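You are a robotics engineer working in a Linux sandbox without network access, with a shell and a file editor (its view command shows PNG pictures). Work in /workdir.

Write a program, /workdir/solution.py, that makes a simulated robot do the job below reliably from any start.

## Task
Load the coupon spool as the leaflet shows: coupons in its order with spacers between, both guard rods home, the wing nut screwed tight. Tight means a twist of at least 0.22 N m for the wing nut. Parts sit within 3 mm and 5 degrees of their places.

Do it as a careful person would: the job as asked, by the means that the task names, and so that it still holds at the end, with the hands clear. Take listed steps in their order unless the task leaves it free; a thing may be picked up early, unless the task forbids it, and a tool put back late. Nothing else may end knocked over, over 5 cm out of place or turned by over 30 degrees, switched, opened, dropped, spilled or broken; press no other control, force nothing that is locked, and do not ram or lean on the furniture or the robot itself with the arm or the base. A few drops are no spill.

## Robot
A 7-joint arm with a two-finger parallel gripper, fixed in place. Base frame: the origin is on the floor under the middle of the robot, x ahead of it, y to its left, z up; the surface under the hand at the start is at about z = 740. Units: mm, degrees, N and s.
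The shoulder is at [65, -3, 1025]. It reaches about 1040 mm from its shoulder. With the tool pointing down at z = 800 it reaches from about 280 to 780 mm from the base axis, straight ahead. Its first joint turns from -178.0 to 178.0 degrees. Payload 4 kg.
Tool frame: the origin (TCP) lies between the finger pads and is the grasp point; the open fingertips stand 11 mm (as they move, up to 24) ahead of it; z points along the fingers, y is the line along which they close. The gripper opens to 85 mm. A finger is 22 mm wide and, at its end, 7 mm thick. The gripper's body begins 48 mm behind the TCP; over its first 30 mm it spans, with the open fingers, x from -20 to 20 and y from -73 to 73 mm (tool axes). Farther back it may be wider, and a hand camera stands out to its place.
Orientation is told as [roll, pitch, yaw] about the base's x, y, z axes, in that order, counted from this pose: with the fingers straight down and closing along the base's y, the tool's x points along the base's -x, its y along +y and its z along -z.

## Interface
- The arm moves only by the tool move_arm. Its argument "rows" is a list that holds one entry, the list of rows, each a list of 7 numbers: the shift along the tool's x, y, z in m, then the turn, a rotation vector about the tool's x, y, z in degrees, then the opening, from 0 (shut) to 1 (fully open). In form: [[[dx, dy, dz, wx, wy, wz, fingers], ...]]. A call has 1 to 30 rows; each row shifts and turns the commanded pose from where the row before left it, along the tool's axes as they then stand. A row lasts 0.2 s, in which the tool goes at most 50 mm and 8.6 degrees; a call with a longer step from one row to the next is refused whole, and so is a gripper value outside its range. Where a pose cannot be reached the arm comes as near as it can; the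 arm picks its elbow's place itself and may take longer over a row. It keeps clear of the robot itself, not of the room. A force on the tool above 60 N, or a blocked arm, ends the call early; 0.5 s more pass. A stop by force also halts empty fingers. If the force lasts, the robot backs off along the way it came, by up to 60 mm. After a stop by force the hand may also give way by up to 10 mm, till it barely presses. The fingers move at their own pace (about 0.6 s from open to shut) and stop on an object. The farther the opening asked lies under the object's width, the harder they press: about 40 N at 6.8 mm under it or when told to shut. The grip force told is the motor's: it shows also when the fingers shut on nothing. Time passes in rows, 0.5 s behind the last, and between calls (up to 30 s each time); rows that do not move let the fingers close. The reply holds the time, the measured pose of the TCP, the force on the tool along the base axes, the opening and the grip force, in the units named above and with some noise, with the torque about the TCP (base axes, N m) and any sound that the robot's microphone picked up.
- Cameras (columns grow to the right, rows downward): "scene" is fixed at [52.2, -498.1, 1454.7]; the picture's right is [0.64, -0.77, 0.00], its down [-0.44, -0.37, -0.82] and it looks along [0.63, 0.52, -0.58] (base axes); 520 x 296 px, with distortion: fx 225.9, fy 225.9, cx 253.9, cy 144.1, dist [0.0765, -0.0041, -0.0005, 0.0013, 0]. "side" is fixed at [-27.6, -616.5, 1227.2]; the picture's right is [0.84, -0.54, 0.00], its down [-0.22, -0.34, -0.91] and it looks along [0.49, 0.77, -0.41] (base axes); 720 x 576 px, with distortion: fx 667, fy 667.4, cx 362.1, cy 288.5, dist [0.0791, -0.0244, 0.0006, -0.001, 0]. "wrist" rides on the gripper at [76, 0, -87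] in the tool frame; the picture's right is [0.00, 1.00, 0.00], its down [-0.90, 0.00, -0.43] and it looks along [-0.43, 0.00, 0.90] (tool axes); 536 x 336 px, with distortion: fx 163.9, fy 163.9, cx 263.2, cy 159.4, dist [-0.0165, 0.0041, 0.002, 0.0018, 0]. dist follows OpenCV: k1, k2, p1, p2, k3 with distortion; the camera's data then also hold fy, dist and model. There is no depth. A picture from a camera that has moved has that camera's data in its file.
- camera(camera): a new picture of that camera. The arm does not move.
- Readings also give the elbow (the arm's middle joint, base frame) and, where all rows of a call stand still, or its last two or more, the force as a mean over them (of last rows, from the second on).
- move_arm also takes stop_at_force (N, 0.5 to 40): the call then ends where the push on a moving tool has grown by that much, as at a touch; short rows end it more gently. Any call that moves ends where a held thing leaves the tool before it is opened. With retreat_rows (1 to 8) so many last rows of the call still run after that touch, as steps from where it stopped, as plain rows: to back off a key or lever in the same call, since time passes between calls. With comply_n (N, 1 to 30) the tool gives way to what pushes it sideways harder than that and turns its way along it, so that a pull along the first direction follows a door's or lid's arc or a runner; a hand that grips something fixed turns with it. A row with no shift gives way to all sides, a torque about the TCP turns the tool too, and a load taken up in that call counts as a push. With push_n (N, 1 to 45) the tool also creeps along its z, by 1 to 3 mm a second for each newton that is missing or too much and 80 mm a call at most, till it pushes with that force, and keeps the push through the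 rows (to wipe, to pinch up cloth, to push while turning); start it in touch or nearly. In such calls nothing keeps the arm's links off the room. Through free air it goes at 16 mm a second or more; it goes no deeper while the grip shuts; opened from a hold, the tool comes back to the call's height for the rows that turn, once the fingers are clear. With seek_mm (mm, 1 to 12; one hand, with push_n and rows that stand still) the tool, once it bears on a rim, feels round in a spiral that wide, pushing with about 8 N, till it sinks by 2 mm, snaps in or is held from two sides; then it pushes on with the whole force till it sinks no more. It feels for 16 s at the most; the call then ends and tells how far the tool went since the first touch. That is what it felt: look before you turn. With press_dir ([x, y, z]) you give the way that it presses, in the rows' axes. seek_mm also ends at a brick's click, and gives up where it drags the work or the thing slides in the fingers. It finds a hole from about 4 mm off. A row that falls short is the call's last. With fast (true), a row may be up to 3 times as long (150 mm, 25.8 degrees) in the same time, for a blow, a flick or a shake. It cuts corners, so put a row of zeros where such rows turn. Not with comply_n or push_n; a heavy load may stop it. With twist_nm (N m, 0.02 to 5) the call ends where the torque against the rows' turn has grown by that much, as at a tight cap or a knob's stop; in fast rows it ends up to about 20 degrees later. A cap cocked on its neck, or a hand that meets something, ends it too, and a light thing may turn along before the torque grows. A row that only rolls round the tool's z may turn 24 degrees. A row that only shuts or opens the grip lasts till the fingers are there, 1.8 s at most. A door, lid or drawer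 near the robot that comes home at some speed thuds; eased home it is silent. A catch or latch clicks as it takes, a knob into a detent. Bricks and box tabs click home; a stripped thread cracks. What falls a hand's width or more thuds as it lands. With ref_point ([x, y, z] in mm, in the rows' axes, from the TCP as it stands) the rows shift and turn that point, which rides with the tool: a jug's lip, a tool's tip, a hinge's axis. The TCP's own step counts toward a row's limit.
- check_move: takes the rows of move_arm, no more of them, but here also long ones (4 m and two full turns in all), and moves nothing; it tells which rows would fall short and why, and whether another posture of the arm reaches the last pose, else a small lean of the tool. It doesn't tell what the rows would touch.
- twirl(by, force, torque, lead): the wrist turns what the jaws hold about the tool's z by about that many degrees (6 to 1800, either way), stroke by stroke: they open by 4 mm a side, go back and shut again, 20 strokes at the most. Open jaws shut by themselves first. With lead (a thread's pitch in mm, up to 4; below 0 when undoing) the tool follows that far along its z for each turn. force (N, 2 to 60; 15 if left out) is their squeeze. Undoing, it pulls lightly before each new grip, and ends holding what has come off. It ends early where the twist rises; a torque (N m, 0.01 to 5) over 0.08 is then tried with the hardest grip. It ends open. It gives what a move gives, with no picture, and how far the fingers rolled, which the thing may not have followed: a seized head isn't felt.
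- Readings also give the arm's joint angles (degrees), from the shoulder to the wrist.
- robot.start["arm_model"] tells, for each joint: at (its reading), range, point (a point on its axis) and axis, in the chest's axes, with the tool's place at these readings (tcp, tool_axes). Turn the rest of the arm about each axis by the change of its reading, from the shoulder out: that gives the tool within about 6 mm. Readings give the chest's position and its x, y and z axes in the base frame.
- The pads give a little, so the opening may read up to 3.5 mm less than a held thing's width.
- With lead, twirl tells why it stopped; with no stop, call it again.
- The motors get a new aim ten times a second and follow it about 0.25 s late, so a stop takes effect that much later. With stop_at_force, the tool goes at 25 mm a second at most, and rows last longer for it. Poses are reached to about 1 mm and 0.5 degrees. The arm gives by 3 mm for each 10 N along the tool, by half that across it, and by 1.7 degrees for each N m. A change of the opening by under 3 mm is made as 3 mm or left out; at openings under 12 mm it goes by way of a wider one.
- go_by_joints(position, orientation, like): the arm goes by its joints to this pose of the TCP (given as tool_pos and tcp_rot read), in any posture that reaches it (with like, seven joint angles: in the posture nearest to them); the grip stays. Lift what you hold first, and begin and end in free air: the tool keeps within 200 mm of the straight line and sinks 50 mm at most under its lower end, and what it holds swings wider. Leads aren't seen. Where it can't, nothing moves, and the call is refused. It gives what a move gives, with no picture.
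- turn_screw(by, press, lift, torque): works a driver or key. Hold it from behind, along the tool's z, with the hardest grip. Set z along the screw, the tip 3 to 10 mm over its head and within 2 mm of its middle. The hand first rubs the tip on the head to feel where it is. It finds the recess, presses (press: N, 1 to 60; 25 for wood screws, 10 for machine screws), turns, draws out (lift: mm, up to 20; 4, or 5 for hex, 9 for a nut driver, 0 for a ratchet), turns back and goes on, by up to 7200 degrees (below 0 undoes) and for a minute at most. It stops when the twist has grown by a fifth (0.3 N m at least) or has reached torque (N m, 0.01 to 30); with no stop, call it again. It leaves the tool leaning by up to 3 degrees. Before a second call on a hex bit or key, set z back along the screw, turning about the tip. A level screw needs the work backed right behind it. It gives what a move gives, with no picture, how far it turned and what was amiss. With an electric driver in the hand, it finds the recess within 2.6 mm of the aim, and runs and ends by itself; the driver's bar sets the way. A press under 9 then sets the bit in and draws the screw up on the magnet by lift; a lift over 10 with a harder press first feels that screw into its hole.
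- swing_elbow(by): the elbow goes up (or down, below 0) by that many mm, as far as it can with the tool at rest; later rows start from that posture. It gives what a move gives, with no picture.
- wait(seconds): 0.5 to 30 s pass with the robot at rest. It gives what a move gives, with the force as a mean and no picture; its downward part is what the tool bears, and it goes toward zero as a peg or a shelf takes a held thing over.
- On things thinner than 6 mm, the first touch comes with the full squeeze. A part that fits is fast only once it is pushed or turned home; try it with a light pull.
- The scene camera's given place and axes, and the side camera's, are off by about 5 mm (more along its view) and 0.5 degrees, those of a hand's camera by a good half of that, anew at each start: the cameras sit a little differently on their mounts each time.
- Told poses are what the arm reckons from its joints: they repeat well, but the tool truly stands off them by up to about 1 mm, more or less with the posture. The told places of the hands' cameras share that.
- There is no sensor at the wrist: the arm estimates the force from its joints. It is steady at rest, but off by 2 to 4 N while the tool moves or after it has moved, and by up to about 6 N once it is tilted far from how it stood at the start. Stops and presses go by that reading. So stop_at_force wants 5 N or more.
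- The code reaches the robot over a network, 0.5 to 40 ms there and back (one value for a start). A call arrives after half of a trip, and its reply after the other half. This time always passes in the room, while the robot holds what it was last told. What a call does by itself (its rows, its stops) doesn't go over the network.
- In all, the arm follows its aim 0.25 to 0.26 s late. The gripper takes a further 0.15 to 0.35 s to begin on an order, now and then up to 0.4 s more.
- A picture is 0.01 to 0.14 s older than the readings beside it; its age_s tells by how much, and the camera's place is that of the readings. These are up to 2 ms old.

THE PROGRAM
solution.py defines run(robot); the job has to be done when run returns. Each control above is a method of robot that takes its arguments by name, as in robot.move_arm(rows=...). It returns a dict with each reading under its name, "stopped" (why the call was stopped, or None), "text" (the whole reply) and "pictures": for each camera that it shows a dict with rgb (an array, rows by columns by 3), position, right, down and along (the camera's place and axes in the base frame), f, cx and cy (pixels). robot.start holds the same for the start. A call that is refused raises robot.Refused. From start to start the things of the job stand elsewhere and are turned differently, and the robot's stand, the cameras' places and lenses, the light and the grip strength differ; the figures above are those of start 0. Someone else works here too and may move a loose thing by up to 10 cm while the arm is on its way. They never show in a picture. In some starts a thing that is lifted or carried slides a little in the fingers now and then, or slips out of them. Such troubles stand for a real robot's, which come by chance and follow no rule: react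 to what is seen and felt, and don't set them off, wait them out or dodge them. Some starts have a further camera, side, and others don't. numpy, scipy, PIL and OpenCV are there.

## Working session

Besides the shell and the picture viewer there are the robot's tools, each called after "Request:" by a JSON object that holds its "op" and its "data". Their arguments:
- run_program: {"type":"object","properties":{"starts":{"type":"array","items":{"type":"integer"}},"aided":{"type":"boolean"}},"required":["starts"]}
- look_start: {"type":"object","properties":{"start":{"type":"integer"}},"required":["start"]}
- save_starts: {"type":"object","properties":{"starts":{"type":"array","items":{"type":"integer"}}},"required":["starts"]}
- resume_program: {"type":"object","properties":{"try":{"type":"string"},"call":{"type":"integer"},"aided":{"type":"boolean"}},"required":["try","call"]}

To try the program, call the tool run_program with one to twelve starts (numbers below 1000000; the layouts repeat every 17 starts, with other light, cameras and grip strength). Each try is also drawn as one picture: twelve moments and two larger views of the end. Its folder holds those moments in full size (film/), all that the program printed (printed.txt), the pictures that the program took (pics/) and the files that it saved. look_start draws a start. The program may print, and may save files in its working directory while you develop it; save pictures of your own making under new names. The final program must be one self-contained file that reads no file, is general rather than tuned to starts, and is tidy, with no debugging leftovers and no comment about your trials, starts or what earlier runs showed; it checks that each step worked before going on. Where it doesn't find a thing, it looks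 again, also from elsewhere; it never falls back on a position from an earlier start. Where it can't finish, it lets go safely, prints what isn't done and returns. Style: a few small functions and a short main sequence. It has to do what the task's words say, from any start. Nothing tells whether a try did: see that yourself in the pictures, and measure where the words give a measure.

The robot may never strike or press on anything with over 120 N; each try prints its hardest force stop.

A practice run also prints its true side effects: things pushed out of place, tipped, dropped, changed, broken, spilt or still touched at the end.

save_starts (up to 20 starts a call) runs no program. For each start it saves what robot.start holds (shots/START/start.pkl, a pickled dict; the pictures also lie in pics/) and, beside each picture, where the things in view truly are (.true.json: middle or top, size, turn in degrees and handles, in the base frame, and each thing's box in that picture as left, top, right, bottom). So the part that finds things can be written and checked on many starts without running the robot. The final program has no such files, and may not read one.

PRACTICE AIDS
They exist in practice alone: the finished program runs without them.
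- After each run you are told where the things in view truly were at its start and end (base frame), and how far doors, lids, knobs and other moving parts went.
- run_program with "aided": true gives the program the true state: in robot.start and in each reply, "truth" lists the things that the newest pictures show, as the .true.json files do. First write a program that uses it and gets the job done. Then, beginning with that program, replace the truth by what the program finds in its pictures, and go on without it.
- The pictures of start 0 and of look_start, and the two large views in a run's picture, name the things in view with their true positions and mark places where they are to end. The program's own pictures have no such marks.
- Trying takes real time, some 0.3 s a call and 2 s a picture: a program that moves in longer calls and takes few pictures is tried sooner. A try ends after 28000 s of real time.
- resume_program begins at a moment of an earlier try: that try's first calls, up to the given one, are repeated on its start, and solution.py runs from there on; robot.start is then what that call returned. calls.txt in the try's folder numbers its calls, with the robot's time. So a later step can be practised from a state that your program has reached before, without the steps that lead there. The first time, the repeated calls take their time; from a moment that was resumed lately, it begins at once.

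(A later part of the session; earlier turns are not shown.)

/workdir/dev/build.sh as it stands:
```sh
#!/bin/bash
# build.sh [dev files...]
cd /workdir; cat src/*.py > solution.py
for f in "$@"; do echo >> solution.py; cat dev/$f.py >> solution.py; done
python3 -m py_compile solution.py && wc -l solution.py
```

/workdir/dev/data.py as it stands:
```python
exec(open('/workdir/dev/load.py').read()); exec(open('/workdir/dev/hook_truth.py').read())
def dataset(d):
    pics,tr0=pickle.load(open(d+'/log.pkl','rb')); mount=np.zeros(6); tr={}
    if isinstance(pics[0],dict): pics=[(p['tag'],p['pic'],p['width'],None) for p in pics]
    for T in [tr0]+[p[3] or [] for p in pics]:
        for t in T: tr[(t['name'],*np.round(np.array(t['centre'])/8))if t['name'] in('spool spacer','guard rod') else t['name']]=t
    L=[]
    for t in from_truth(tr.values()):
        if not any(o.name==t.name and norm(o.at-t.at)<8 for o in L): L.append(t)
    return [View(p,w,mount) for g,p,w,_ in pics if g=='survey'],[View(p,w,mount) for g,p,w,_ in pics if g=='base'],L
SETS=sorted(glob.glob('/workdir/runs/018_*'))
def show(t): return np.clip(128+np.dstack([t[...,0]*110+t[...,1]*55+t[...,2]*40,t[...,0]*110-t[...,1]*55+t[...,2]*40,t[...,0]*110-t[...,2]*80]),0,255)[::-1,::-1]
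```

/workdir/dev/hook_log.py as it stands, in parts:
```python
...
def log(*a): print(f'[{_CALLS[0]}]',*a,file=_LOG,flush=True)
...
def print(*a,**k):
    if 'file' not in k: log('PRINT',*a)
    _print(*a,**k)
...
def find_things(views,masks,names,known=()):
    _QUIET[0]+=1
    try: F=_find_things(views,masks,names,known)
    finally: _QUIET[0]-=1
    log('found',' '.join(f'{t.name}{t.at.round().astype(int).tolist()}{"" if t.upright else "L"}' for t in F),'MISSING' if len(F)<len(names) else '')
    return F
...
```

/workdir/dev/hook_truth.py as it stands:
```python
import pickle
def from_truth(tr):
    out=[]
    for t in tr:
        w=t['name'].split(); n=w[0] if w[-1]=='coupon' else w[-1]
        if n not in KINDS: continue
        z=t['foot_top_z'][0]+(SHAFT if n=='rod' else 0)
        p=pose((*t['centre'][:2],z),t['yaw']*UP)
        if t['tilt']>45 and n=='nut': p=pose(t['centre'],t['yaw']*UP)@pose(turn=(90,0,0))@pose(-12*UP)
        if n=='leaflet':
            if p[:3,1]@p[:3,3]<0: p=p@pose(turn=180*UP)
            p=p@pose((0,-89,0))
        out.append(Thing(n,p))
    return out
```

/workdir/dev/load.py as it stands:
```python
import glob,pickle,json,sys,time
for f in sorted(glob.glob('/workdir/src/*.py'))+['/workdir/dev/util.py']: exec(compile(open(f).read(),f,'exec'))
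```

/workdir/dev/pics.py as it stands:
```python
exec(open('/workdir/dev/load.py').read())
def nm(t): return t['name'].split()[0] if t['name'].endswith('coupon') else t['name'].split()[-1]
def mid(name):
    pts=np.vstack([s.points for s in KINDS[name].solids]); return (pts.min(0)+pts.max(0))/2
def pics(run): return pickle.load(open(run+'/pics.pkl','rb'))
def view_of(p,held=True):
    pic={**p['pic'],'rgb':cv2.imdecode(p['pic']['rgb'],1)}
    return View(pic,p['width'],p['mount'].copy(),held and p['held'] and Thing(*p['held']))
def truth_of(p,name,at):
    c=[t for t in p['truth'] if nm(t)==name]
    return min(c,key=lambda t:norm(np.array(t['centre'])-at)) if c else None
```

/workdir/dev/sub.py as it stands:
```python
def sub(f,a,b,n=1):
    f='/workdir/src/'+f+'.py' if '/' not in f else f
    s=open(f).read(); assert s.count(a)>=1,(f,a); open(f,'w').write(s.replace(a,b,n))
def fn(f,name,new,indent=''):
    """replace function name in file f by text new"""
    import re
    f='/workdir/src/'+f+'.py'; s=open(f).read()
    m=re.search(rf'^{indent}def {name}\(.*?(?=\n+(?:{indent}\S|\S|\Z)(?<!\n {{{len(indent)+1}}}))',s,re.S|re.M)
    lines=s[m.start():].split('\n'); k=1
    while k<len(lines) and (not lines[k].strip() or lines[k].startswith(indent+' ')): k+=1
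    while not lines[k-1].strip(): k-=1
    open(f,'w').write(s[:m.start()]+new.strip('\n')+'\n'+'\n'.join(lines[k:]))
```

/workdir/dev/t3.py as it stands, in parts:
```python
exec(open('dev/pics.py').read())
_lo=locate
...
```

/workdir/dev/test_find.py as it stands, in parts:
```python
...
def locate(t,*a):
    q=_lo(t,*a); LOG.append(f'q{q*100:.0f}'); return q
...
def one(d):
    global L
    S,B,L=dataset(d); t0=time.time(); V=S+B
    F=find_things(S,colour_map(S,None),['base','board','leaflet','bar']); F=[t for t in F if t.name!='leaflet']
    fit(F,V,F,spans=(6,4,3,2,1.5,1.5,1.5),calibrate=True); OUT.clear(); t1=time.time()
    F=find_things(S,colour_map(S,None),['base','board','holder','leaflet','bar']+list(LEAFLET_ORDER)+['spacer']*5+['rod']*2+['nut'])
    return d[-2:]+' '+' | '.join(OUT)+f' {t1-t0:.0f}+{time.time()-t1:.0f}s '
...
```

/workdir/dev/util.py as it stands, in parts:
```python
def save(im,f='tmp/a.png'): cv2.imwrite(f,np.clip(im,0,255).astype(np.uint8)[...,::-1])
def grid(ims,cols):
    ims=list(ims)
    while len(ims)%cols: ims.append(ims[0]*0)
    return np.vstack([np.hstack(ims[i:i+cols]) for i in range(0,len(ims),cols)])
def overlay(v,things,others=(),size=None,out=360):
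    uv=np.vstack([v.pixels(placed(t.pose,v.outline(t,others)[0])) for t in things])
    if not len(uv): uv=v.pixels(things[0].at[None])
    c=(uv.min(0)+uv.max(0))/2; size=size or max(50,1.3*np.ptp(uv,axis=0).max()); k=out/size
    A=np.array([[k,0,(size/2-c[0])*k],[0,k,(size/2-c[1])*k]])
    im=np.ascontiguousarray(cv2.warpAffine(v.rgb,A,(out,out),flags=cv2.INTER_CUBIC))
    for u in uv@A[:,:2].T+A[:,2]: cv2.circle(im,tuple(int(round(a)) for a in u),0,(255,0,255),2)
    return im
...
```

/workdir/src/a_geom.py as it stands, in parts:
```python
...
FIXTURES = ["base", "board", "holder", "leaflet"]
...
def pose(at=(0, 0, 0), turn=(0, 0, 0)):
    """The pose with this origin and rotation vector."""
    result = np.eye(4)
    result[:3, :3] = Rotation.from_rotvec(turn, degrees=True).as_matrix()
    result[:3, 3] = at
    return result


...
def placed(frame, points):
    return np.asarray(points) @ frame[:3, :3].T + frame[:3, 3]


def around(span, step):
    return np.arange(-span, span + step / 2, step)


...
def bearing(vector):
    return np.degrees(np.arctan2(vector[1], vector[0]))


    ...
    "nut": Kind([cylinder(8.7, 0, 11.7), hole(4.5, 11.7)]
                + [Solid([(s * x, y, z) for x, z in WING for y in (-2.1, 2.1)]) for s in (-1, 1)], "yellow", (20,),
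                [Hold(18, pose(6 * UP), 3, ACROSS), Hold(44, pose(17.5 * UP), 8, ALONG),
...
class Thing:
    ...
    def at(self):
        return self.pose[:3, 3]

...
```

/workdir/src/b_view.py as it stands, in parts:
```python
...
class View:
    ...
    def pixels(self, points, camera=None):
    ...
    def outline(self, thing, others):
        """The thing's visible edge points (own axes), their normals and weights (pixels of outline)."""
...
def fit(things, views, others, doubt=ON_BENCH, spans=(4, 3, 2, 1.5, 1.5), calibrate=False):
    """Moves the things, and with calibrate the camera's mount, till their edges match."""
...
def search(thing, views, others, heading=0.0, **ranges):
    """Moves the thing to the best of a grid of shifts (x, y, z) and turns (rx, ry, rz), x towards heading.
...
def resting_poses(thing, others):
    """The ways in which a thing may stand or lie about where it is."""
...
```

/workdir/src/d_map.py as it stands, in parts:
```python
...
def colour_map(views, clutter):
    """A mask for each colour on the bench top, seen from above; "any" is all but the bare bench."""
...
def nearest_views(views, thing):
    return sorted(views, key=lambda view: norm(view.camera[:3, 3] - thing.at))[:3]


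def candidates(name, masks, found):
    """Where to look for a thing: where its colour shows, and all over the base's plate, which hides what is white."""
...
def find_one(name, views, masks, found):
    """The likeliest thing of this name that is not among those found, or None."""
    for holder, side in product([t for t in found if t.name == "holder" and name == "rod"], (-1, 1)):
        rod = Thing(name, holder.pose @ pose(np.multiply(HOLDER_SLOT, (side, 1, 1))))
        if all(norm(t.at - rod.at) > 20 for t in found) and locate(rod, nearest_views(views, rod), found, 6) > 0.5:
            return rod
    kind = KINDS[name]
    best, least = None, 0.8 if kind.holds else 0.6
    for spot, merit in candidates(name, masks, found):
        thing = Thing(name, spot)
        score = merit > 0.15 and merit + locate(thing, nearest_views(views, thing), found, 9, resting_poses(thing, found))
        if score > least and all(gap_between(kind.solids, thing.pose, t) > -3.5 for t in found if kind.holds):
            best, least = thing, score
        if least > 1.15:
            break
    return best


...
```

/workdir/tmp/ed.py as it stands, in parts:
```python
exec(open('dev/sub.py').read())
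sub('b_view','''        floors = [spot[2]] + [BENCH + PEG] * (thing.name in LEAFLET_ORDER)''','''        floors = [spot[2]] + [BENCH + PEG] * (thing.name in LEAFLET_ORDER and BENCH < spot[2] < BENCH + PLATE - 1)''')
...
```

```bash
cd /workdir && cat > dev/t5.py <<'E'
exec(open('dev/data.py').read())
ims=[]
for d in ['runs/018_start25','runs/018_start31','runs/018_start26','runs/018_start32']:
    S,B,L=dataset(d); V=S+B
    F=find_things(S,colour_map(S,None),['base','board','bar'])
    fit(F,V,F,spans=(6,4,3,2,1.5,1.5,1.5),calibrate=True); M=colour_map(S,None)
    pics,tr0=pickle.load(open(d+'/log.pkl','rb')); print([t for p in pics for t in (p[3] or []) if 'nut' in t['name']][:1])
    F=find_things(S,M,FIXTURES+['brass'])
    spot,m=next(candidates('nut',M,F)); t=Thing('nut',spot); views=nearest_views(V,t)
    R=[]
    for g in resting_poses(t,F):
        u=Thing('nut',g); s=search(u,views,F,x=around(9,1.8),y=around(9,1.8)); R.append((s,u))
    R.sort(key=lambda r:-r[0])
    for s,u in R[:4]:
        q=locate(u,views,F,2); print(round(s),round(q,2),u.at.round(),round(np.degrees(np.arccos(u.pose[2,2]))),round(bearing(u.pose[:3,0])))
    ims+=[overlay(v,[R[0][1]],F,out=200) for v in views]
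save(grid(ims,6))
E
python3 dev/t5.py
```

```text
[{'name': 'wing nut', 'centre': [564.0, 321.0, 749.0], 'size': [44.0, 18.0, 24.0], 'yaw': -24.0, 'tilt': 90, 'foot_top_z': [740.0, 758.0]}]
57 0.36 [575. 314. 740.] 0 120
37 0.36 [581. 317. 750.] 91 -75
33 0.33 [578. 323. 750.] 92 -55
22 0.33 [579. 321. 753.] 119 -59
[{'name': 'wing nut', 'centre': [560.0, 230.0, 749.0], 'size': [44.0, 18.0, 24.0], 'yaw': -173.0, 'tilt': 90, 'foot_top_z': [740.0, 758.0]}]
105 0.47 [543. 223. 749.] 91 131
100 0.52 [541. 227. 749.] 91 120
89 0.51 [550. 218. 752.] 120 147
74 0.51 [549. 219. 752.] 120 143
[{'name': 'wing nut', 'centre': [658.0, 373.0, 749.0], 'size': [44.0, 18.0, 24.0], 'yaw': 174.0, 'tilt': 90, 'foot_top_z': [740.0, 758.0]}]
296 0.8 [657. 361. 749.] 91 175
276 0.65 [658. 362. 753.] 117 175
257 0.55 [663. 362. 750.] 89 -172
235 0.55 [663. 361. 752.] 119 -172
[{'name': 'wing nut', 'centre': [496.0, 270.0, 749.0], 'size': [44.0, 18.0, 24.0], 'yaw': -137.0, 'tilt': 90, 'foot_top_z': [740.0, 758.0]}]
296 0.8 [505. 262. 749.] 90 -137
284 0.67 [505. 262. 753.] 115 -136
276 0.78 [504. 261. 749.] 90 -139
237 0.64 [503. 260. 753.] 115 -141
```

View /workdir/tmp/a.png

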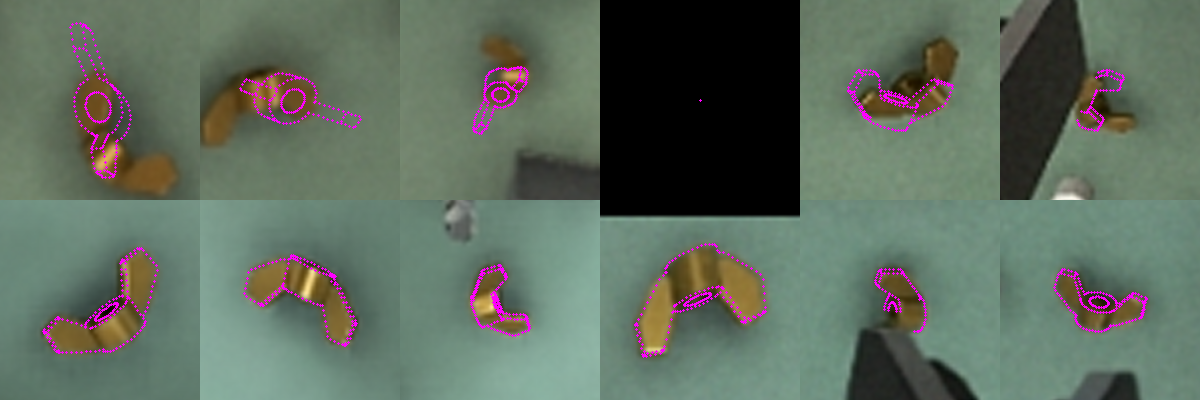

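```bash
cd /workdir && python3 - <<'E'
exec(open('dev/sub.py').read())
sub('a_geom','"yellow", (20,),','"yellow", (44, 22),')
fn('d_map','nearest_views','''
def best_views(views, thing, others):
    """The three views that show most of the thing's outline."""
    return sorted(views, key=lambda view: -view.outline(thing, others)[2].sum())[:3]
''')
sub('d_map','''        if all(norm(t.at - rod.at) > 20 for t in found) and locate(rod, nearest_views(views, rod), found, 6) > 0.5:
''','''        if all(norm(t.at - rod.at) > 20 for t in found) and locate(rod, best_views(views, rod, found), found, 6) > 0.5:
''')
sub('d_map','''        thing = Thing(name, spot)
        score = merit > 0.15 and merit + locate(thing, nearest_views(views, thing), found, 9, resting_poses(thing, found))
''','''        if merit < 0.15:
            continue
        guesses = resting_poses(Thing(name, spot), found)
        thing = Thing(name, guesses[0])
        score = merit + locate(thing, best_views(views, thing, found), found, 9, guesses)
''')
sub('dev/test_find.py',"F=find_things(S,colour_map(S,None),['base','board','holder'","F=find_things(V,colour_map(S,None),['base','board','holder'")
E
timeout 560 python3 dev/test_find.py 2>&1 | cut -c1-260
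```

```text
24 hol 61,q73 e2/0 | lea 50,q80 e? | nut 69,q82 e1/1 6+10s 
25 hol 64,q68 e1/0 | lea 43,q72,42,q45,41,q44,39,q43,38,q54 e? | nut 81,q72 e1/1 7+10s 
26 hol 64,q81 e1/0 | lea 39,q86 e3/0 | nut 88,q79 e1/-1 6+10s 
27 hol 65,q71 e1/0 | lea 42,q62,40,q46,38,q38,37,q51,36,q38 e2/0 | nut 61,q72 e0/0 7+11s 
28 hol 83,q88 e1/-0 | lea 35,q57,35,q36,34,q45,34,q31,33,q37 e2/0 | nut 67,q78 e0/0 7+11s 
29 hol 68,q65 e0/0 | lea 40,q91 e2/0 | nut 61,q68 e0/-0 7+10s 
30 boa 89,q51 e3 | hol 59,q85 e1/0 | lea 44,q62,43,q38,41,q42,40,q40,39,q40 e4/0 | nut 79,q87 e2/-0 | spa 85,q79 e3 6+11s 
31 hol 64,q74 e1/-0 | lea 43,q66,40,q58,39,q53,38,q47,37,q48 e? | nut 75,q72 e2/-3 7+11s 
32 hol 62,q76 e1/-0 | lea 35,q58,34,q77,34,q52,33,q56,33,q42 e3/-0 | nut 76,q80 e1/-0 7+10s 
33 hol 69,q80 e0/0 | lea 42,q64,41,q45,40,q62,39,q59,38,q43 e2/-0 | nut 66,q84 e0/0 6+11s 
34 hol 89,q78 e0/0 | lea 49,q59,46,q47,45,q48,44,q40,43,q40 e2/0 | nut 63,q80 e1/-0 7+11s 
18 hol 61,q76 e? | lea 46,q92 e? | nut 66,q90 e0/1 6+9s 
19 hol 88,q74 e2/0 | lea 46,q79 e? | nut 67,q81 e1/1 6+9s 
20 hol 72,q76 e1/-0 | lea 48,q69 e? | nut 59,q75 e0/0 5+9s 
21 hol 65,q68 e? | lea 50,q95 e? | nut 62,q77 e0/-0 6+9s 
22 hol 56,q73 e? | lea 43,q81 e? | nut 72,q77 e1/1 5+9s 
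23 hol 68,q70 e? | lea 50,q41,47,q39,46,q50,44,q32,44,q39 e23/0 | nut 70,q77 e1/1 6+10s 
```

```bash
cd /workdir && dev/build.sh hook_log hook_drop
```

```text
1400 solution.py
```

Request:
{"op": "run_program", "data": {"starts": [65,66,67,68], "aided": true}}

```text
start 65: the program ran to its end; ended at 1298 s after 730 calls; force stops 0; side effects: cs guard1 was dropped, not set down; cs copper was dropped, not set down; cs bar was dropped, not set down; picture: runs/031_start65/film.png
truly, at the start (base frame, mm): spool base middle [420.0, 415.0, 817.0], turned 119.0 degrees; copper disc coupon middle [259.0, 515.0, 764.0], turned 143.0 degrees; spool spacer middle [379.0, 243.0, 747.0], turned 103.0 degrees; scaled disc coupon middle [267.0, 668.0, 764.0], turned 143.0 degrees; spool spacer middle [378.0, 175.0, 747.0], turned -54.0 degrees; brass disc coupon middle [165.0, 534.0, 764.0], turned 143.0 degrees; spool spacer middle [602.0, 103.0, 747.0], turned 126.0 degrees; coated disc coupon middle [310.0, 582.0, 764.0], turned 143.0 degrees; spool spacer middle [419.0, 191.0, 747.0], turned -133.0 degrees; aluminium disc coupon middle [216.0, 601.0, 764.0], turned 143.0 degrees; spool spacer middle [623.0, 175.0, 747.0], turned 150.0 degrees; top bar middle [154.0, 378.0, 745.0], turned 141.0 degrees; guard rod middle [684.0, 319.0, 818.0], turned 115.0 degrees; guard rod middle [710.0, 264.0, 818.0], turned 115.0 degrees; wing nut middle [560.0, 230.0, 749.0], turned -173.0 degrees; rod holder middle [695.0, 292.0, 760.0], turned -65.0 degrees
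truly, at the end (base frame, mm): spool base middle [420.0, 415.0, 817.0], turned 119.0 degrees; copper disc coupon middle [421.0, 415.0, 773.0], turned 76.0 degrees; spool spacer middle [420.0, 415.0, 788.0], turned 75.0 degrees; scaled disc coupon middle [421.0, 415.0, 778.0], turned 89.0 degrees; spool spacer middle [420.0, 415.0, 820.0], turned -16.0 degrees; brass disc coupon middle [420.0, 415.0, 797.0], turned 88.0 degrees; spool spacer middle [420.0, 415.0, 858.0], turned -173.0 degrees; coated disc coupon middle [420.0, 415.0, 830.0], turned 158.0 degrees; spool spacer middle [436.0, 407.0, 807.0], turned -129.0 degrees; aluminium disc coupon middle [420.0, 415.0, 849.0], turned 140.0 degrees; spool spacer middle [420.0, 415.0, 839.0], turned -149.0 degrees; top bar middle [420.0, 414.0, 871.0], turned -59.0 degrees; guard rod middle [451.0, 363.0, 819.0], turned 103.0 degrees; guard rod middle [499.0, 565.0, 746.0], turned 30.0 degrees; wing nut middle [560.0, 230.0, 749.0], turned -173.0 degrees; rod holder middle [695.0, 292.0, 760.0], turned -65.0 degrees
Trouble with the copper: staged
Trouble with the spacer: staged
Trouble with the spacer: staged
Trouble with the spacer: staged
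Trouble with the bar: staged
Trouble with the rod: staged
Trouble with the rod: there is no way to grip the rod
Trouble with the rod: there is no way to grip the rod
Trouble with the rod: there is no way to grip the rod
Trouble with the rod: there is no way to grip the rod
Trouble with the rod: there is no way to grip the rod
Trouble with the rod: there is no way to grip the rod
Trouble with the rod: the rod is not where it was
Not done: rod, nut, tightening; the rod could not be done.

start 66: the program ran to its end; ended at 1223 s after 706 calls; force stops 0; side effects: cs guard0 was dropped, not set down; cs bar was dropped, not set down; cs coated was dropped, not set down; cs brass was dropped, not set down; picture: runs/031_start66/film.png
truly, at the start (base frame, mm): spool base middle [471.0, 432.0, 817.0], turned 23.0 degrees; copper disc coupon middle [247.0, 532.0, 764.0], turned 114.0 degrees; spool spacer middle [394.0, 155.0, 747.0], turned 103.0 degrees; scaled disc coupon middle [327.0, 662.0, 764.0], turned 114.0 degrees; spool spacer middle [488.0, 122.0, 747.0], turned 141.0 degrees; brass disc coupon middle [174.0, 593.0, 764.0], turned 114.0 degrees; spool spacer middle [566.0, 210.0, 747.0], turned 89.0 degrees; coated disc coupon middle [324.0, 566.0, 764.0], turned 114.0 degrees; spool spacer middle [465.0, 212.0, 747.0], turned 153.0 degrees; aluminium disc coupon middle [250.0, 627.0, 764.0], turned 114.0 degrees; spool spacer middle [580.0, 132.0, 747.0], turned 159.0 degrees; top bar middle [328.0, 295.0, 745.0], turned -87.0 degrees; guard rod middle [702.0, 280.0, 818.0], turned 96.0 degrees; guard rod middle [708.0, 221.0, 818.0], turned 96.0 degrees; wing nut middle [496.0, 270.0, 749.0], turned -137.0 degrees; coupon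 peg board middle [268.0, 588.0, 754.0], turned -66.0 degrees
truly, at the end (base frame, mm): spool base middle [471.0, 432.0, 817.0], turned 23.0 degrees; copper disc coupon middle [471.0, 432.0, 773.0], turned 89.0 degrees; spool spacer middle [472.0, 432.0, 821.0], turned 125.0 degrees; scaled disc coupon middle [471.0, 432.0, 792.0], turned 114.0 degrees; spool spacer middle [471.0, 432.0, 840.0], turned 177.0 degrees; brass disc coupon middle [471.0, 431.0, 811.0], turned 52.0 degrees; spool spacer middle [471.0, 432.0, 802.0], turned 114.0 degrees; coated disc coupon middle [471.0, 432.0, 830.0], turned 68.0 degrees; spool spacer middle [471.0, 431.0, 783.0], turned -158.0 degrees; aluminium disc coupon middle [471.0, 431.0, 849.0], turned 93.0 degrees; spool spacer middle [471.0, 431.0, 859.0], turned 65.0 degrees; top bar middle [471.0, 432.0, 871.0], turned 34.0 degrees; guard rod middle [542.0, 455.0, 762.0], turned -52.0 degrees; guard rod middle [710.0, 215.0, 818.0], turned 99.0 degrees; wing nut middle [496.0, 270.0, 749.0], turned -137.0 degrees; leaflet middle [637.0, 620.0, 873.0], turned -47.0 degrees
Trouble with the spacer: the spacer is not where it was
Trouble with the brass: staged
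Trouble with the coated: staged
Trouble with the spacer: staged
Trouble with the bar: staged
Trouble with the rod: staged
Trouble with the rod: the bar is not where it was
Trouble with the rod: the bar is not where it was
Trouble with the rod: the bar is not where it was
Trouble with the rod: the bar is not where it was
Trouble with the rod: the bar is not where it was
Trouble with the rod: the bar is not where it was
Trouble with the rod: the bar is not where it was
Not done: rod, rod, nut, tightening; the rod could not be done.

start 67: the program ran to its end; ended at 1184 s after 684 calls; force stops 0; side effects: cs brass was dropped, not set down; cs bar was dropped, not set down; cs guard0 was dropped, not set down; picture: runs/031_start67/film.png
truly, at the start (base frame, mm): spool base middle [447.0, 522.0, 817.0], turned -70.0 degrees; copper disc coupon middle [229.0, 570.0, 764.0], turned 139.0 degrees; spool spacer middle [427.0, 308.0, 747.0], turned 164.0 degrees; scaled disc coupon middle [246.0, 721.0, 764.0], turned 139.0 degrees; spool spacer middle [418.0, 186.0, 747.0], turned 146.0 degrees; brass disc coupon middle [136.0, 594.0, 764.0], turned 139.0 degrees; spool spacer middle [589.0, 134.0, 747.0], turned 143.0 degrees; coated disc coupon middle [283.0, 633.0, 764.0], turned 139.0 degrees; spool spacer middle [328.0, 249.0, 747.0], turned 138.0 degrees; aluminium disc coupon middle [191.0, 658.0, 764.0], turned 139.0 degrees; spool spacer middle [481.0, 336.0, 747.0], turned 128.0 degrees; top bar middle [341.0, 397.0, 745.0], turned -156.0 degrees; guard rod middle [597.0, 306.0, 818.0], turned 164.0 degrees; guard rod middle [654.0, 289.0, 818.0], turned 164.0 degrees; wing nut middle [578.0, 419.0, 752.0], turned 36.0 degrees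; rod holder middle [624.0, 297.0, 760.0], turned -16.0 degrees
truly, at the end (base frame, mm): spool base middle [447.0, 522.0, 817.0], turned -70.0 degrees; copper disc coupon middle [447.0, 522.0, 773.0], turned 104.0 degrees; spool spacer middle [446.0, 522.0, 802.0], turned 175.0 degrees; scaled disc coupon middle [447.0, 523.0, 792.0], turned 107.0 degrees; spool spacer middle [447.0, 522.0, 840.0], turned 105.0 degrees; brass disc coupon middle [448.0, 523.0, 811.0], turned 66.0 degrees; spool spacer middle [447.0, 523.0, 859.0], turned 176.0 degrees; coated disc coupon middle [447.0, 523.0, 830.0], turned 111.0 degrees; spool spacer middle [447.0, 522.0, 821.0], turned 139.0 degrees; aluminium disc coupon middle [447.0, 523.0, 849.0], turned 113.0 degrees; spool spacer middle [447.0, 523.0, 783.0], turned 12.0 degrees; top bar middle [447.0, 523.0, 871.0], turned -94.0 degrees; guard rod middle [466.0, 549.0, 762.0], turned 93.0 degrees; guard rod middle [654.0, 289.0, 818.0], turned 164.0 degrees; wing nut middle [578.0, 419.0, 752.0], turned 36.0 degrees; leaflet middle [645.0, 649.0, 873.0], turned -37.0 degrees
Trouble with the spacer: staged
Trouble with the brass: staged
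Trouble with the spacer: staged
Trouble with the bar: staged
Trouble with the rod: staged
Trouble with the rod: staged
Trouble with the rod: the bar is not where it was
Trouble with the rod: the bar is not where it was
Trouble with the rod: the bar is not where it was
Trouble with the rod: the bar is not where it was
Trouble with the rod: the bar is not where it was
Trouble with the rod: the bar is not where it was
Trouble with the rod: the bar is not where it was
Not done: rod, nut, tightening; the rod could not be done.

start 68: the program ran to its end; ended at 1430 s after 754 calls; force stops 0; side effects: cs scaled was dropped, not set down; cs guard1 was dropped, not set down; cs bar was dropped, not set down; cs guard0 was dropped, not set down; picture: runs/031_start68/film.png
truly, at the start (base frame, mm): spool base middle [475.0, 111.0, 817.0], turned -95.0 degrees; copper disc coupon middle [442.0, 294.0, 764.0], turned 98.0 degrees; spool spacer middle [302.0, 62.0, 747.0], turned 104.0 degrees; scaled disc coupon middle [554.0, 397.0, 764.0], turned 98.0 degrees; spool spacer middle [364.0, 30.0, 747.0], turned 80.0 degrees; brass disc coupon middle [388.0, 373.0, 764.0], turned 98.0 degrees; spool spacer middle [283.0, -127.0, 747.0], turned 113.0 degrees; coated disc coupon middle [525.0, 305.0, 764.0], turned 98.0 degrees; spool spacer middle [288.0, -57.0, 747.0], turned 94.0 degrees; aluminium disc coupon middle [471.0, 385.0, 764.0], turned 98.0 degrees; spool spacer middle [424.0, -128.0, 747.0], turned -120.0 degrees; top bar middle [572.0, 23.0, 745.0], turned -94.0 degrees; guard rod middle [499.0, -121.0, 818.0], turned 80.0 degrees; guard rod middle [489.0, -180.0, 818.0], turned 80.0 degrees; wing nut middle [425.0, -26.0, 752.0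], turned -6.0 degrees; rod holder middle [493.0, -149.0, 760.0], turned -100.0 degrees
truly, at the end (base frame, mm): spool base middle [475.0, 111.0, 817.0], turned -95.0 degrees; copper disc coupon middle [475.0, 111.0, 773.0], turned 72.0 degrees; spool spacer middle [475.0, 111.0, 802.0], turned 88.0 degrees; scaled disc coupon middle [475.0, 111.0, 792.0], turned 33.0 degrees; spool spacer middle [475.0, 110.0, 783.0], turned 94.0 degrees; brass disc coupon middle [475.0, 111.0, 811.0], turned 65.0 degrees; spool spacer middle [475.0, 111.0, 859.0], turned 157.0 degrees; coated disc coupon middle [474.0, 111.0, 830.0], turned 78.0 degrees; spool spacer middle [475.0, 111.0, 840.0], turned 119.0 degrees; aluminium disc coupon middle [474.0, 110.0, 849.0], turned 63.0 degrees; spool spacer middle [475.0, 110.0, 821.0], turned 40.0 degrees; top bar middle [475.0, 111.0, 871.0], turned 86.0 degrees; guard rod middle [470.0, 51.0, 819.0], turned -111.0 degrees; guard rod middle [330.0, -126.0, 746.0], turned 69.0 degrees; wing nut middle [425.0, -27.0, 752.0], turned -12.0 degrees; rod holder middle [493.0, -149.0, 760.0], turned -100.0 degrees
Trouble with the scaled: staged
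Trouble with the spacer: the spacer is not where it was
Trouble with the bar: staged
Trouble with the rod: staged
Trouble with the rod: staged
Trouble with the rod: the rod is not where it was
Trouble with the rod: the part slipped out of the fingers
Trouble with the rod: the base is not where it was
Trouble with the rod: the base is not where it was
Trouble with the rod: the base is not where it was
Trouble with the rod: the base is not where it was
Trouble with the rod: the base is not where it was
Not done: rod, nut, tightening; the rod could not be done.
```

```bash
cd /workdir && python3 dev/drops.py runs/031_start6*; L=runs/031_start65/log.txt; n=$(grep -n 'DROP spacer' $L | head -1 | cut -d: -f1); tail -n +$n $L | grep -v ' mv ' | head -16 | cut -c1-330
```

```text
031_start65 38:cop h207 b39->d8 z19 t0 @31,-20 | 100:spa h211 b67->d54 z7 t0 @-108,51 | 161:spa h210 b93->d34 z7 t0 @-119,31 | 246:spa h211 b16->d22 z67 t0 @-15,-10 | 388:bar h210 b122->d17 z11 t175 | 471:rod h343 b21->d148 z6 t88
031_start66 157:bra h208 b85->d19 z2 t0 @-28,95 | 240:coa h208 b104->d13 z2 t0 @-25,113 | 344:spa h206 b24->d231 z12 t90 | 419:bar h210 b128->d9 z14 t10 | 485:rod h333 b60->d53 z22 t101 @74,-7
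031_start67 60:spa h211 b97->d34 z7 t180 @106,-39 | 161:bra h208 b64->d13 z19 t0 @-72,-28 | 261:spa h209 b69->d14 z24 t0 @79,-23 | 362:bar h210 b112->d13 z14 t7 @66,-105 | 424:rod h342 b42->d185 z6 t88 | 466:rod h332 b89->d85 z22 t96 @-19,27
031_start68 78:sca h207 b118->d29 z2 t0 | 319:bar h210 b76->d23 z5 t0 @63,75 | 382:rod h342 b51->d89 z6 t88 | 464:rod h341 b24->d146 z6 t88
[100] PRINT DROP spacer at [412. 348. 951.] from base [ -9. -66.]
[100] PRINT Trouble with the spacer: staged
[100] > survey 1
[121] found base[421, 415, 740] board[251, 574, 740] holder[696, 291, 740] leaflet[634, 467, 740] 
[129] found brass[165, 534, 762] coated[310, 581, 762] aluminium[217, 601, 762] bar[154, 378, 740] nut[561, 218, 749]L spacer[420, 191, 740] spacer[378, 176, 740] spacer[428, 296, 740] spacer[602, 103, 740] spacer[624, 174, 740] scaled[268, 666, 762] rod[686, 318, 874] rod[711, 264, 874] 
[129] > fit_part spacer True
[129] > confirm spacer
[131]   q base 0.94 at [420.57 414.71 740.  ] tilt 0.0 yaw -60.9 err [ 0.57 -0.29  6.75] true tilt 0 yaw 119.0 
[131]   q spacer 0.45 at [423.6  418.57 775.5 ] tilt 0.0 yaw -60.9 err [ -4.4  122.57  35.51] true tilt 0 yaw 146.0 
[131] < confirm True
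[131] DONE spacer again
[131] > fit_part scaled False
[131] > pick scaled
[131] > plan_grip scaled
[131] < plan_grip (48, array([0. , 0. , 2.5]), 345, 0, 16, 0)
[133]   q scaled 0.76 at [267.59 667.88 762.  ] tilt 0.0 yaw 0.3 err [ 0.59 -0.12  0.51] true tilt 0 yaw 143.0 
```

```bash
cd /workdir && cat > dev/conf.py <<'E'
import re,sys,numpy as np,collections
R=collections.defaultdict(list)
for run in sys.argv[1:]:
    L=open(run+'/log.txt').read().split('\n'); name=None
    for l in L:
        m=re.search(r'> confirm (\w+)',l)
        if m: name=m.group(1)
        if '< confirm' in l or 'PRINT' in l: name=None
        m=re.search(r'\[(\d+)\]   q (\w+) ([\d.]+) at \[(.*?)\] tilt \S+ yaw (\S+) (?:err \[(.*?)\])?',l)
        if m and name:
            at=np.array(m.group(4).split(),float)
            if m.group(2)=='base': b=at
            elif m.group(2)==name and m.group(6):
                e=np.array(m.group(6).split(),float); d=np.linalg.norm((at-b)[:2])
                if name=='rod': d=abs(d-60)
                ok=np.linalg.norm(e[:2])<7 and abs(e[2])<5
                R[(name if name in('spacer','bar','rod','nut') else 'coupon',bool(ok))].append((float(m.group(3)),round(d,1),run[-2:]+':'+m.group(1)))
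for k,v in sorted(R.items()):
    q=np.array([x[0] for x in v]); d=np.array([x[1] for x in v])
    print(k,len(v),'q',np.percentile(q,[0,5,50,95,100]).round(2),'d',np.percentile(d,[0,50,95,100]).round(1),' '.join(f'{a}/{b}@{c}' for a,b,c in (sorted(v)[:4] if k[1] else sorted(v)[::-1][:7])))
E
python3 dev/conf.py runs/028_* runs/030_* runs/031_*
```

```text
('bar', False) 18 q [0.1  0.13 0.18 0.26 0.3 ] d [1.9 4.9 5.9 6.2] 0.3/5.0@65:421 0.25/1.9@68:352 0.22/4.0@66:449 0.2/3.7@62:607 0.2/2.0@67:395 0.19/3.8@62:742 0.18/6.2@65:418
('bar', True) 12 q [0.66 0.75 0.88 0.92 0.92] d [0.2 0.8 1.4 2. ] 0.66/2.0@65:442 0.83/0.8@66:473 0.84/0.9@51:260 0.85/0.9@68:372
('coupon', False) 56 q [0.1  0.19 0.44 0.55 0.66] d [0.3 3.9 4.6 5.3] 0.66/3.9@53:176 0.57/4.0@66:272 0.55/4.4@61:335 0.55/3.6@64:384 0.54/3.9@64:437 0.54/3.6@64:331 0.53/3.6@64:410
('coupon', True) 75 q [0.48 0.66 0.88 0.97 0.99] d [0.  0.6 1.2 1.7] 0.48/1.6@57:87 0.59/0.1@65:356 0.65/0.2@63:189 0.65/1.2@55:87
('nut', False) 6 q [0.21 0.22 0.27 0.32 0.33] d [1.5 2.2 3.2 3.3] 0.33/1.6@54:464 0.3/1.6@54:402 0.29/1.5@54:515 0.25/2.8@54:405 0.24/3.0@54:467 0.21/3.3@54:518
('nut', True) 7 q [0.55 0.57 0.67 0.77 0.77] d [0.3 0.5 1.3 1.6] 0.55/1.6@52:298 0.62/0.4@58:294 0.67/0.4@55:296 0.67/0.5@56:329
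('rod', False) 33 q [0.2  0.22 0.28 0.35 0.46] d [0.  1.9 3.1 3.2] 0.46/3.2@67:456 0.38/2.4@51:418 0.33/2.7@68:496 0.33/2.3@51:339 0.32/2.9@68:536 0.32/2.7@51:391 0.31/3.1@68:596
('rod', True) 17 q [0.71 0.8  0.91 0.98 0.99] d [0.1 0.9 1.5 1.8] 0.71/1.1@51:279 0.82/1.8@53:299 0.83/1.3@68:453 0.85/1.0@58:275
('spacer', False) 43 q [0.13 0.15 0.28 0.44 0.98] d [0.2 1.8 4.7 5. ] 0.98/5.0@65:217 0.45/4.9@65:131 0.44/2.6@65:215 0.43/0.6@62:548 0.41/4.6@61:102 0.41/0.3@66:377 0.4/1.0@63:130
('spacer', True) 73 q [0.69 0.81 0.96 1.   1.  ] d [0.1 0.8 1.2 1.4] 0.69/1.0@65:299 0.78/0.8@65:378 0.8/0.7@58:217 0.8/1.0@55:220
```

```bash
cd /workdir && L=runs/031_start68/log.txt; n=$(grep -n 'DROP rod' $L | tail -1 | cut -d: -f1); tail -n +$n $L | grep -v ' mv ' | head -60 | cut -c1-170
```

```text
[464] PRINT DROP rod at [ 499.  114. 1081.] from base [24.  3.]
[464] PRINT Trouble with the rod: staged
[465] > survey 1
[486] found base[475, 111, 740] board[478, 343, 740] holder[493, -149, 740] leaflet[690, 14, 740] 
[494] found nut[425, -27, 740] rod[458, 67, 763]L 
[494] > fit_part rod True
[494] > confirm rod
[496]   q base 0.93 at [474.19 110.57 740.  ] tilt 0.0 yaw -95.3 err [-0.81 -0.43  6.75] true tilt 0 yaw -95.0 
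[496]   q bar 0.85 at [474.24 110.62 865.5 ] tilt 0.0 yaw -93.0 err [-0.76 -0.38 -0.49] true tilt 1 yaw 86.0 
[496]   q rod 0.33 at [478.36 173.14 875.5 ] tilt 1.2 yaw -97.7 err [  9.52 121.98  -0.49] true tilt 1 yaw -111.0 
[498]   q base 0.95 at [475.39 110.65 740.  ] tilt 0.0 yaw -95.3 err [ 0.39 -0.35  6.75] true tilt 0 yaw -95.0 
[498]   q bar 0.88 at [474.92 110.39 865.5 ] tilt 0.0 yaw -93.8 err [-0.08 -0.61 -0.49] true tilt 1 yaw 86.0 
[498]   q rod 0.26 at [482.69 169.8  875.5 ] tilt 1.0 yaw -95.3 err [ 13.65 118.87  -0.49] true tilt 1 yaw -111.0 
[498] < confirm False
[498] > straighten_rod
[499]   q rod 0.28 at [479.82 173.36 887.5 ] tilt 1.0 yaw -95.5 err [ 10.78 122.43  11.51] true tilt 1 yaw -111.0 
[499] < straighten_rod False
[499] > pick rod
[499] > plan_grip rod
[499] < plan_grip (7.5, array([  -0.,   -0., -100.]), 180, 40, 16, 0)
[503]   q rod 0.36 at [459.31  65.43 762.59] tilt 79.6 yaw 7.2 err [-17.71  70.05 -66.72] true tilt 1 yaw -111.0 
[503]   q rod 0.36 at [461.75  62.46 765.56] tilt 101.3 yaw -2.7 err [ -5.53  67.29 -42.31] true tilt 1 yaw -111.0 
[503]   q rod 0.31 at [461.92  67.06 763.37] tilt 82.5 yaw 0.6 err [ -8.43  72.57 -63.11] true tilt 1 yaw -111.0 
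[503] PRINT Trouble with the rod: the rod is not where it was
[503] > survey 2
[526] found base[475, 111, 740] board[477, 343, 740] holder[493, -149, 740] leaflet[690, 16, 740] 
[534] found nut[425, -27, 740] rod[653, 223, 748]L 
[534] > fit_part rod True
[534] > confirm rod
[536]   q base 0.92 at [474.31 110.72 740.  ] tilt 0.0 yaw -95.3 err [-0.69 -0.28  6.75] true tilt 0 yaw -95.0 
[536]   q bar 0.85 at [474.26 110.8  865.5 ] tilt 0.0 yaw -93.0 err [-0.74 -0.2  -0.49] true tilt 1 yaw 86.0 
[536]   q rod 0.32 at [478.32 173.47 875.5 ] tilt 1.2 yaw -97.8 err [  9.51 122.3   -0.49] true tilt 1 yaw -111.0 
[539]   q base 0.94 at [475.21 110.58 740.  ] tilt 0.0 yaw -95.2 err [ 0.21 -0.42  6.75] true tilt 0 yaw -95.0 
[539]   q bar 0.86 at [474.66 110.37 865.5 ] tilt 0.0 yaw -93.8 err [-0.34 -0.63 -0.49] true tilt 1 yaw 86.0 
[539]   q rod 0.21 at [482.42 169.29 875.5 ] tilt 1.0 yaw -95.4 err [ 13.37 118.33  -0.49] true tilt 1 yaw -111.0 
[539] < confirm False
[539] > straighten_rod
[540]   q rod 0.32 at [479.02 172.92 887.5 ] tilt 1.0 yaw -94.9 err [  9.98 121.97  11.51] true tilt 1 yaw -111.0 
[540] < straighten_rod False
[540] > pick rod
[540] > plan_grip rod
[540] < plan_grip (7.5, array([ -0.,  -0., -75.]), 180, 0, 16, 0)
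[542]   q rod 0.79 at [652.04 223.18 747.69] tilt 85.7 yaw 160.1 err [-1.3   0.73 -2.54] true tilt 88 yaw 155.0 
[542]   q base 0.91 at [474.48 110.44 740.  ] tilt 0.0 yaw -95.4 err [-0.52 -0.56  6.75] true tilt 0 yaw -95.0 
[544]   q rod 0.79 at [653.03 223.54 747.69] tilt 83.8 yaw 160.1 err [-0.15  1.22 -4.47] true tilt 88 yaw 155.0 
[548] > rearrange
[550] > let_go
[552] < rearrange Thing(name='rod', pose=array([[   0.26,    0.03,    0.97,  388.78],
       [   0.97,    0.02,   -0.26, -138.8 ],
       [  -0.02,    1.  ,   -0.03,  750.34],
       [   0.  ,    0.  ,    0.  ,    1.  ]]))
[552] > pick rod
[552] > plan_grip rod
[552] < plan_grip (16, array([0., 0., 9.]), 180, -24, 16, 0)
[555]   q rod 0.83 at [ 386.71 -139.11  750.34] tilt 90.9 yaw 74.5 err [-0.21 -0.88  5.24] true tilt 88 yaw 68.0 
[555]   q base 0.99 at [473.79 111.35 740.  ] tilt 0.0 yaw -95.3 err [-1.21  0.35  6.75] true tilt 0 yaw -95.0 
[555]   q holder 0.63 at [ 493.02 -148.62  740.  ] tilt 0.0 yaw -99.3 err [ 0.02  0.38 -0.  ] true tilt 0 yaw -100.0 
[557]   q rod 0.72 at [ 387.82 -139.02  750.34] tilt 90.1 yaw 75.1 err [ 0.73 -1.4   4.44] true tilt 88 yaw 68.0 
[561] > line_up (0, 0)
[562] PRINT Trouble with the rod: the part slipped out of the fingers
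```

```bash
cd /workdir && L=runs/031_start68/log.txt; grep -E '^\[(55[7-9]|56[0-3]|59[3-9]|60[0-9])\]' $L | cut -c1-200 | sed 's/ T .* w / w /'; cat > dev/lk.py <<'E'
# lk.py RUN:CALL[:size[:x,y,z]] ... : pictures with the believed things drawn
exec(open('dev/pics.py').read())
ims=[]
for a in sys.argv[1:]:
    f=a.split(':'); p=[p for p in pics('runs/'+f[0]) if p['call']>=int(f[1])][0]; v=view_of(p); T=[Thing(*t) for t in p['things']]
    b=[t for t in T if t.name=='base'][0]; size=int(f[2]) if len(f)>2 else 330
    c=v.pixels(np.array([f[3].split(',')],float) if len(f)>3 else b.at[None]+[0,0,30])[0]; k=400/size
    A=np.array([[k,0,(size/2-c[0])*k],[0,k,(size/2-c[1])*k]]); im=np.ascontiguousarray(cv2.warpAffine(v.rgb,A,(400,400),flags=cv2.INTER_CUBIC))
    for t in T+v.load:
        if t.name in('base','rod','bar','nut','spacer') or t in v.load:
            for u in v.pixels(placed(t.pose,v.outline(t,T)[0]))[::2]@A[:,:2].T+A[:,2]: cv2.circle(im,tuple(int(round(x)) for x in u),0,(255,0,255),1)
    cv2.putText(im,f'{f[0][-2:]}:{p["call"]}',(3,14),0,.5,(255,255,0),1); ims.append(im)
save(grid(ims,min(4,len(ims))))
E
python3 dev/lk.py 031_start68:596 031_start68:496 031_start66:512 031_start67:498 031_start65:497:330:499,565,746 031_start65:272 031_start68:503 031_start66:449
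```

```text
[557]   q rod 0.72 at [ 387.82 -139.02  750.34] tilt 90.1 yaw 75.1 err [ 0.73 -1.4   4.44] true tilt 88 yaw 68.0 
[558]     mv 2  [402.9, -143.0, 798.2] [0.1, -24.1, 165.2] F [-1.4, 1.0, 2.1] w 32.1 0.0 j [-15, 45, 9, 96, -4, 64, 10] t 1063.2 
[559]     mv 7 {'stop_at_force': 7} [403.1, -143.3, 769.5] [0.1, -24.1, 165.2] F [-1.9, 0.0, 0.5] w 32.1 0.0 j [-15, 48, 9, 96, -4, 60, 10] t 1065.1 
[560]     mv 1  [403.1, -143.3, 769.6] [0.1, -24.1, 165.2] F [-2.0, 0.0, 0.5] w 15.7 14.7 j [-15, 48, 9, 96, -4, 60, 10] t 1066.2 
[561]     mv 7  [403.3, -143.0, 815.2] [0.1, -24.1, 165.2] F [0.0, 0.9, -0.7] w 15.7 14.1 j [-15, 43, 9, 95, -3, 66, 10] t 1068.1 
[561] > line_up (0, 0)
[562]     mv 30  [403.3, -143.0, 918.6] [0.1, -23.8, 165.2] F [-1.8, 0.1, -0.3] w 7.6 0.1 j [-14, 34, 10, 90, -2, 80, 10] t 1069.3 STOP stopped in row 4: the held thing left the tool; the comma
[562] PRINT Trouble with the rod: the part slipped out of the fingers
[563]     mv 1  [403.4, -143.2, 918.9] [0.1, -23.9, 165.2] F [-1.8, 0.1, -1.4] w 30.0 0.1 j [-14, 34, 10, 90, -2, 80, 10] t 1070.5 
[563] > survey 3
[593]     mv swing_elbow {'by': 100} [476.3, 110.8, 939.9] [-0.1, -0.1, 80.1] F [-2.3, -0.9, 0.2] w 85.3 0.1 j [33, 24, 25, 100, -11, 59, -104] t 1121.6 
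[594] found nut[425, -27, 740] rod[387, -139, 748]L 
[594] > fit_part rod True
[594] > confirm rod
[595]     mv 20  [479.3, 170.7, 939.4] [0.1, -0.1, -157.9] F [-0.9, 0.0, 0.8] w 85.3 0.0 j [19, 26, -5, 94, 2, 60, -2] t 1132.9 
[596]   q base 0.94 at [474.42 110.65 740.  ] tilt 0.0 yaw -95.4 err [-0.58 -0.35  6.75] true tilt 0 yaw -95.0 
[596]   q bar 0.80 at [474.47 110.74 865.5 ] tilt 0.0 yaw -92.9 err [-0.53 -0.26 -0.49] true tilt 1 yaw 86.0 
[596]   q rod 0.31 at [478.5  173.62 875.5 ] tilt 1.2 yaw -97.5 err [  9.7  122.45  -0.49] true tilt 1 yaw -111.0 
[597]     mv 16  [477.8, 170.5, 940.2] [0.1, -0.1, -67.9] F [-2.1, -0.9, 0.2] w 85.3 0.1 j [4, 28, -27, 94, 14, 61, 77] t 1136.9 
[598]     mv swing_elbow {'by': 100} [477.7, 170.7, 939.8] [0.1, -0.1, -67.8] F [-1.8, -0.8, 0.0] w 85.3 0.0 j [13, 26, -13, 94, 7, 60, 84] t 1138.1 
[599]   q base 0.97 at [475.47 110.48 740.  ] tilt 0.0 yaw -95.1 err [ 0.47 -0.52  6.75] true tilt 0 yaw -95.0 
[599]   q bar 0.87 at [474.91 110.35 865.5 ] tilt 0.0 yaw -93.8 err [-0.09 -0.65 -0.49] true tilt 1 yaw 86.0 
[599]   q rod 0.20 at [482.6  168.92 875.5 ] tilt 0.9 yaw -95.2 err [ 13.51 117.93  -0.49] true tilt 1 yaw -111.0 
[599] < confirm False
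[599] > straighten_rod
[600]   q rod 0.31 at [479.31 172.81 887.5 ] tilt 0.9 yaw -94.5 err [ 10.23 121.83  11.51] true tilt 1 yaw -111.0 
[600] < straighten_rod False
[600] > pick rod
[600] > plan_grip rod
[600] < plan_grip (16, array([0., 0., 9.]), 180, -24, 16, 0)
[601]     mv 21  [402.8, -143.1, 947.7] [-0.1, -24.2, 164.4] F [-0.5, -0.6, 1.4] w 55.9 0.2 j [-6, 33, 24, 88, -7, 86, 16] t 1152.0 
[602]     mv swing_elbow {'by': 100} [403.0, -143.6, 947.3] [-0.1, -24.1, 164.4] F [-0.8, -0.5, 1.3] w 56.4 0.0 j [-15, 32, 10, 87, -2, 85, 9] t 1153.2 
[603]   q rod 0.81 at [ 386.05 -139.53  747.69] tilt 87.0 yaw 74.7 err [-0.84 -0.45 -1.33] true tilt 88 yaw 69.0 
[603]   q base 0.97 at [473.94 111.71 740.  ] tilt 0.0 yaw -95.3 err [-1.06  0.71  6.75] true tilt 0 yaw -95.0 
[603]   q holder 0.61 at [ 493.05 -148.57  740.  ] tilt 0.0 yaw -99.5 err [0.05 0.43 0.  ] true tilt 0 yaw -100.0 
[604]     mv 6  [401.3, -143.8, 799.5] [-0.1, -24.0, 164.9] F [-1.7, 0.2, 0.6] w 32.4 0.0 j [-15, 45, 9, 96, -3, 64, 10] t 1155.1 
[605]   q rod 0.68 at [ 385.73 -139.27  747.69] tilt 86.9 yaw 76.3 err [-1.58 -1.8  -1.35] true tilt 88 yaw 69.0 
[605]   q rod 0.69 at [ 385.66 -138.97  747.69] tilt 87.8 yaw 74.8 err [-1.3  -0.02 -0.5 ] true tilt 88 yaw 69.0 
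[606]     mv 2  [401.3, -143.2, 795.7] [0.0, -24.0, 166.4] F [-1.5, 1.3, 0.8] w 32.4 0.0 j [-15, 45, 9, 96, -3, 63, 11] t 1157.1 
[607]     mv 7 {'stop_at_force': 7} [401.3, -143.1, 767.5] [-0.1, -24.0, 166.4] F [-1.4, 0.6, 1.0] w 32.1 0.0 j [-15, 48, 8, 97, -3, 59, 11] t 1159.0 
[608]     mv 1  [401.4, -143.1, 767.5] [-0.1, -24.0, 166.4] F [-1.4, 0.6, 1.1] w 15.7 13.3 j [-15, 48, 8, 97, -3, 59, 11] t 1160.1 
[609]     mv 7  [401.8, -143.2, 813.4] [0.0, -24.0, 166.4] F [-0.7, -1.2, 0.2] w 15.7 13.2 j [-15, 43, 9, 96, -3, 65, 11] t 1162.0 
[609] > line_up (0, 0)
```

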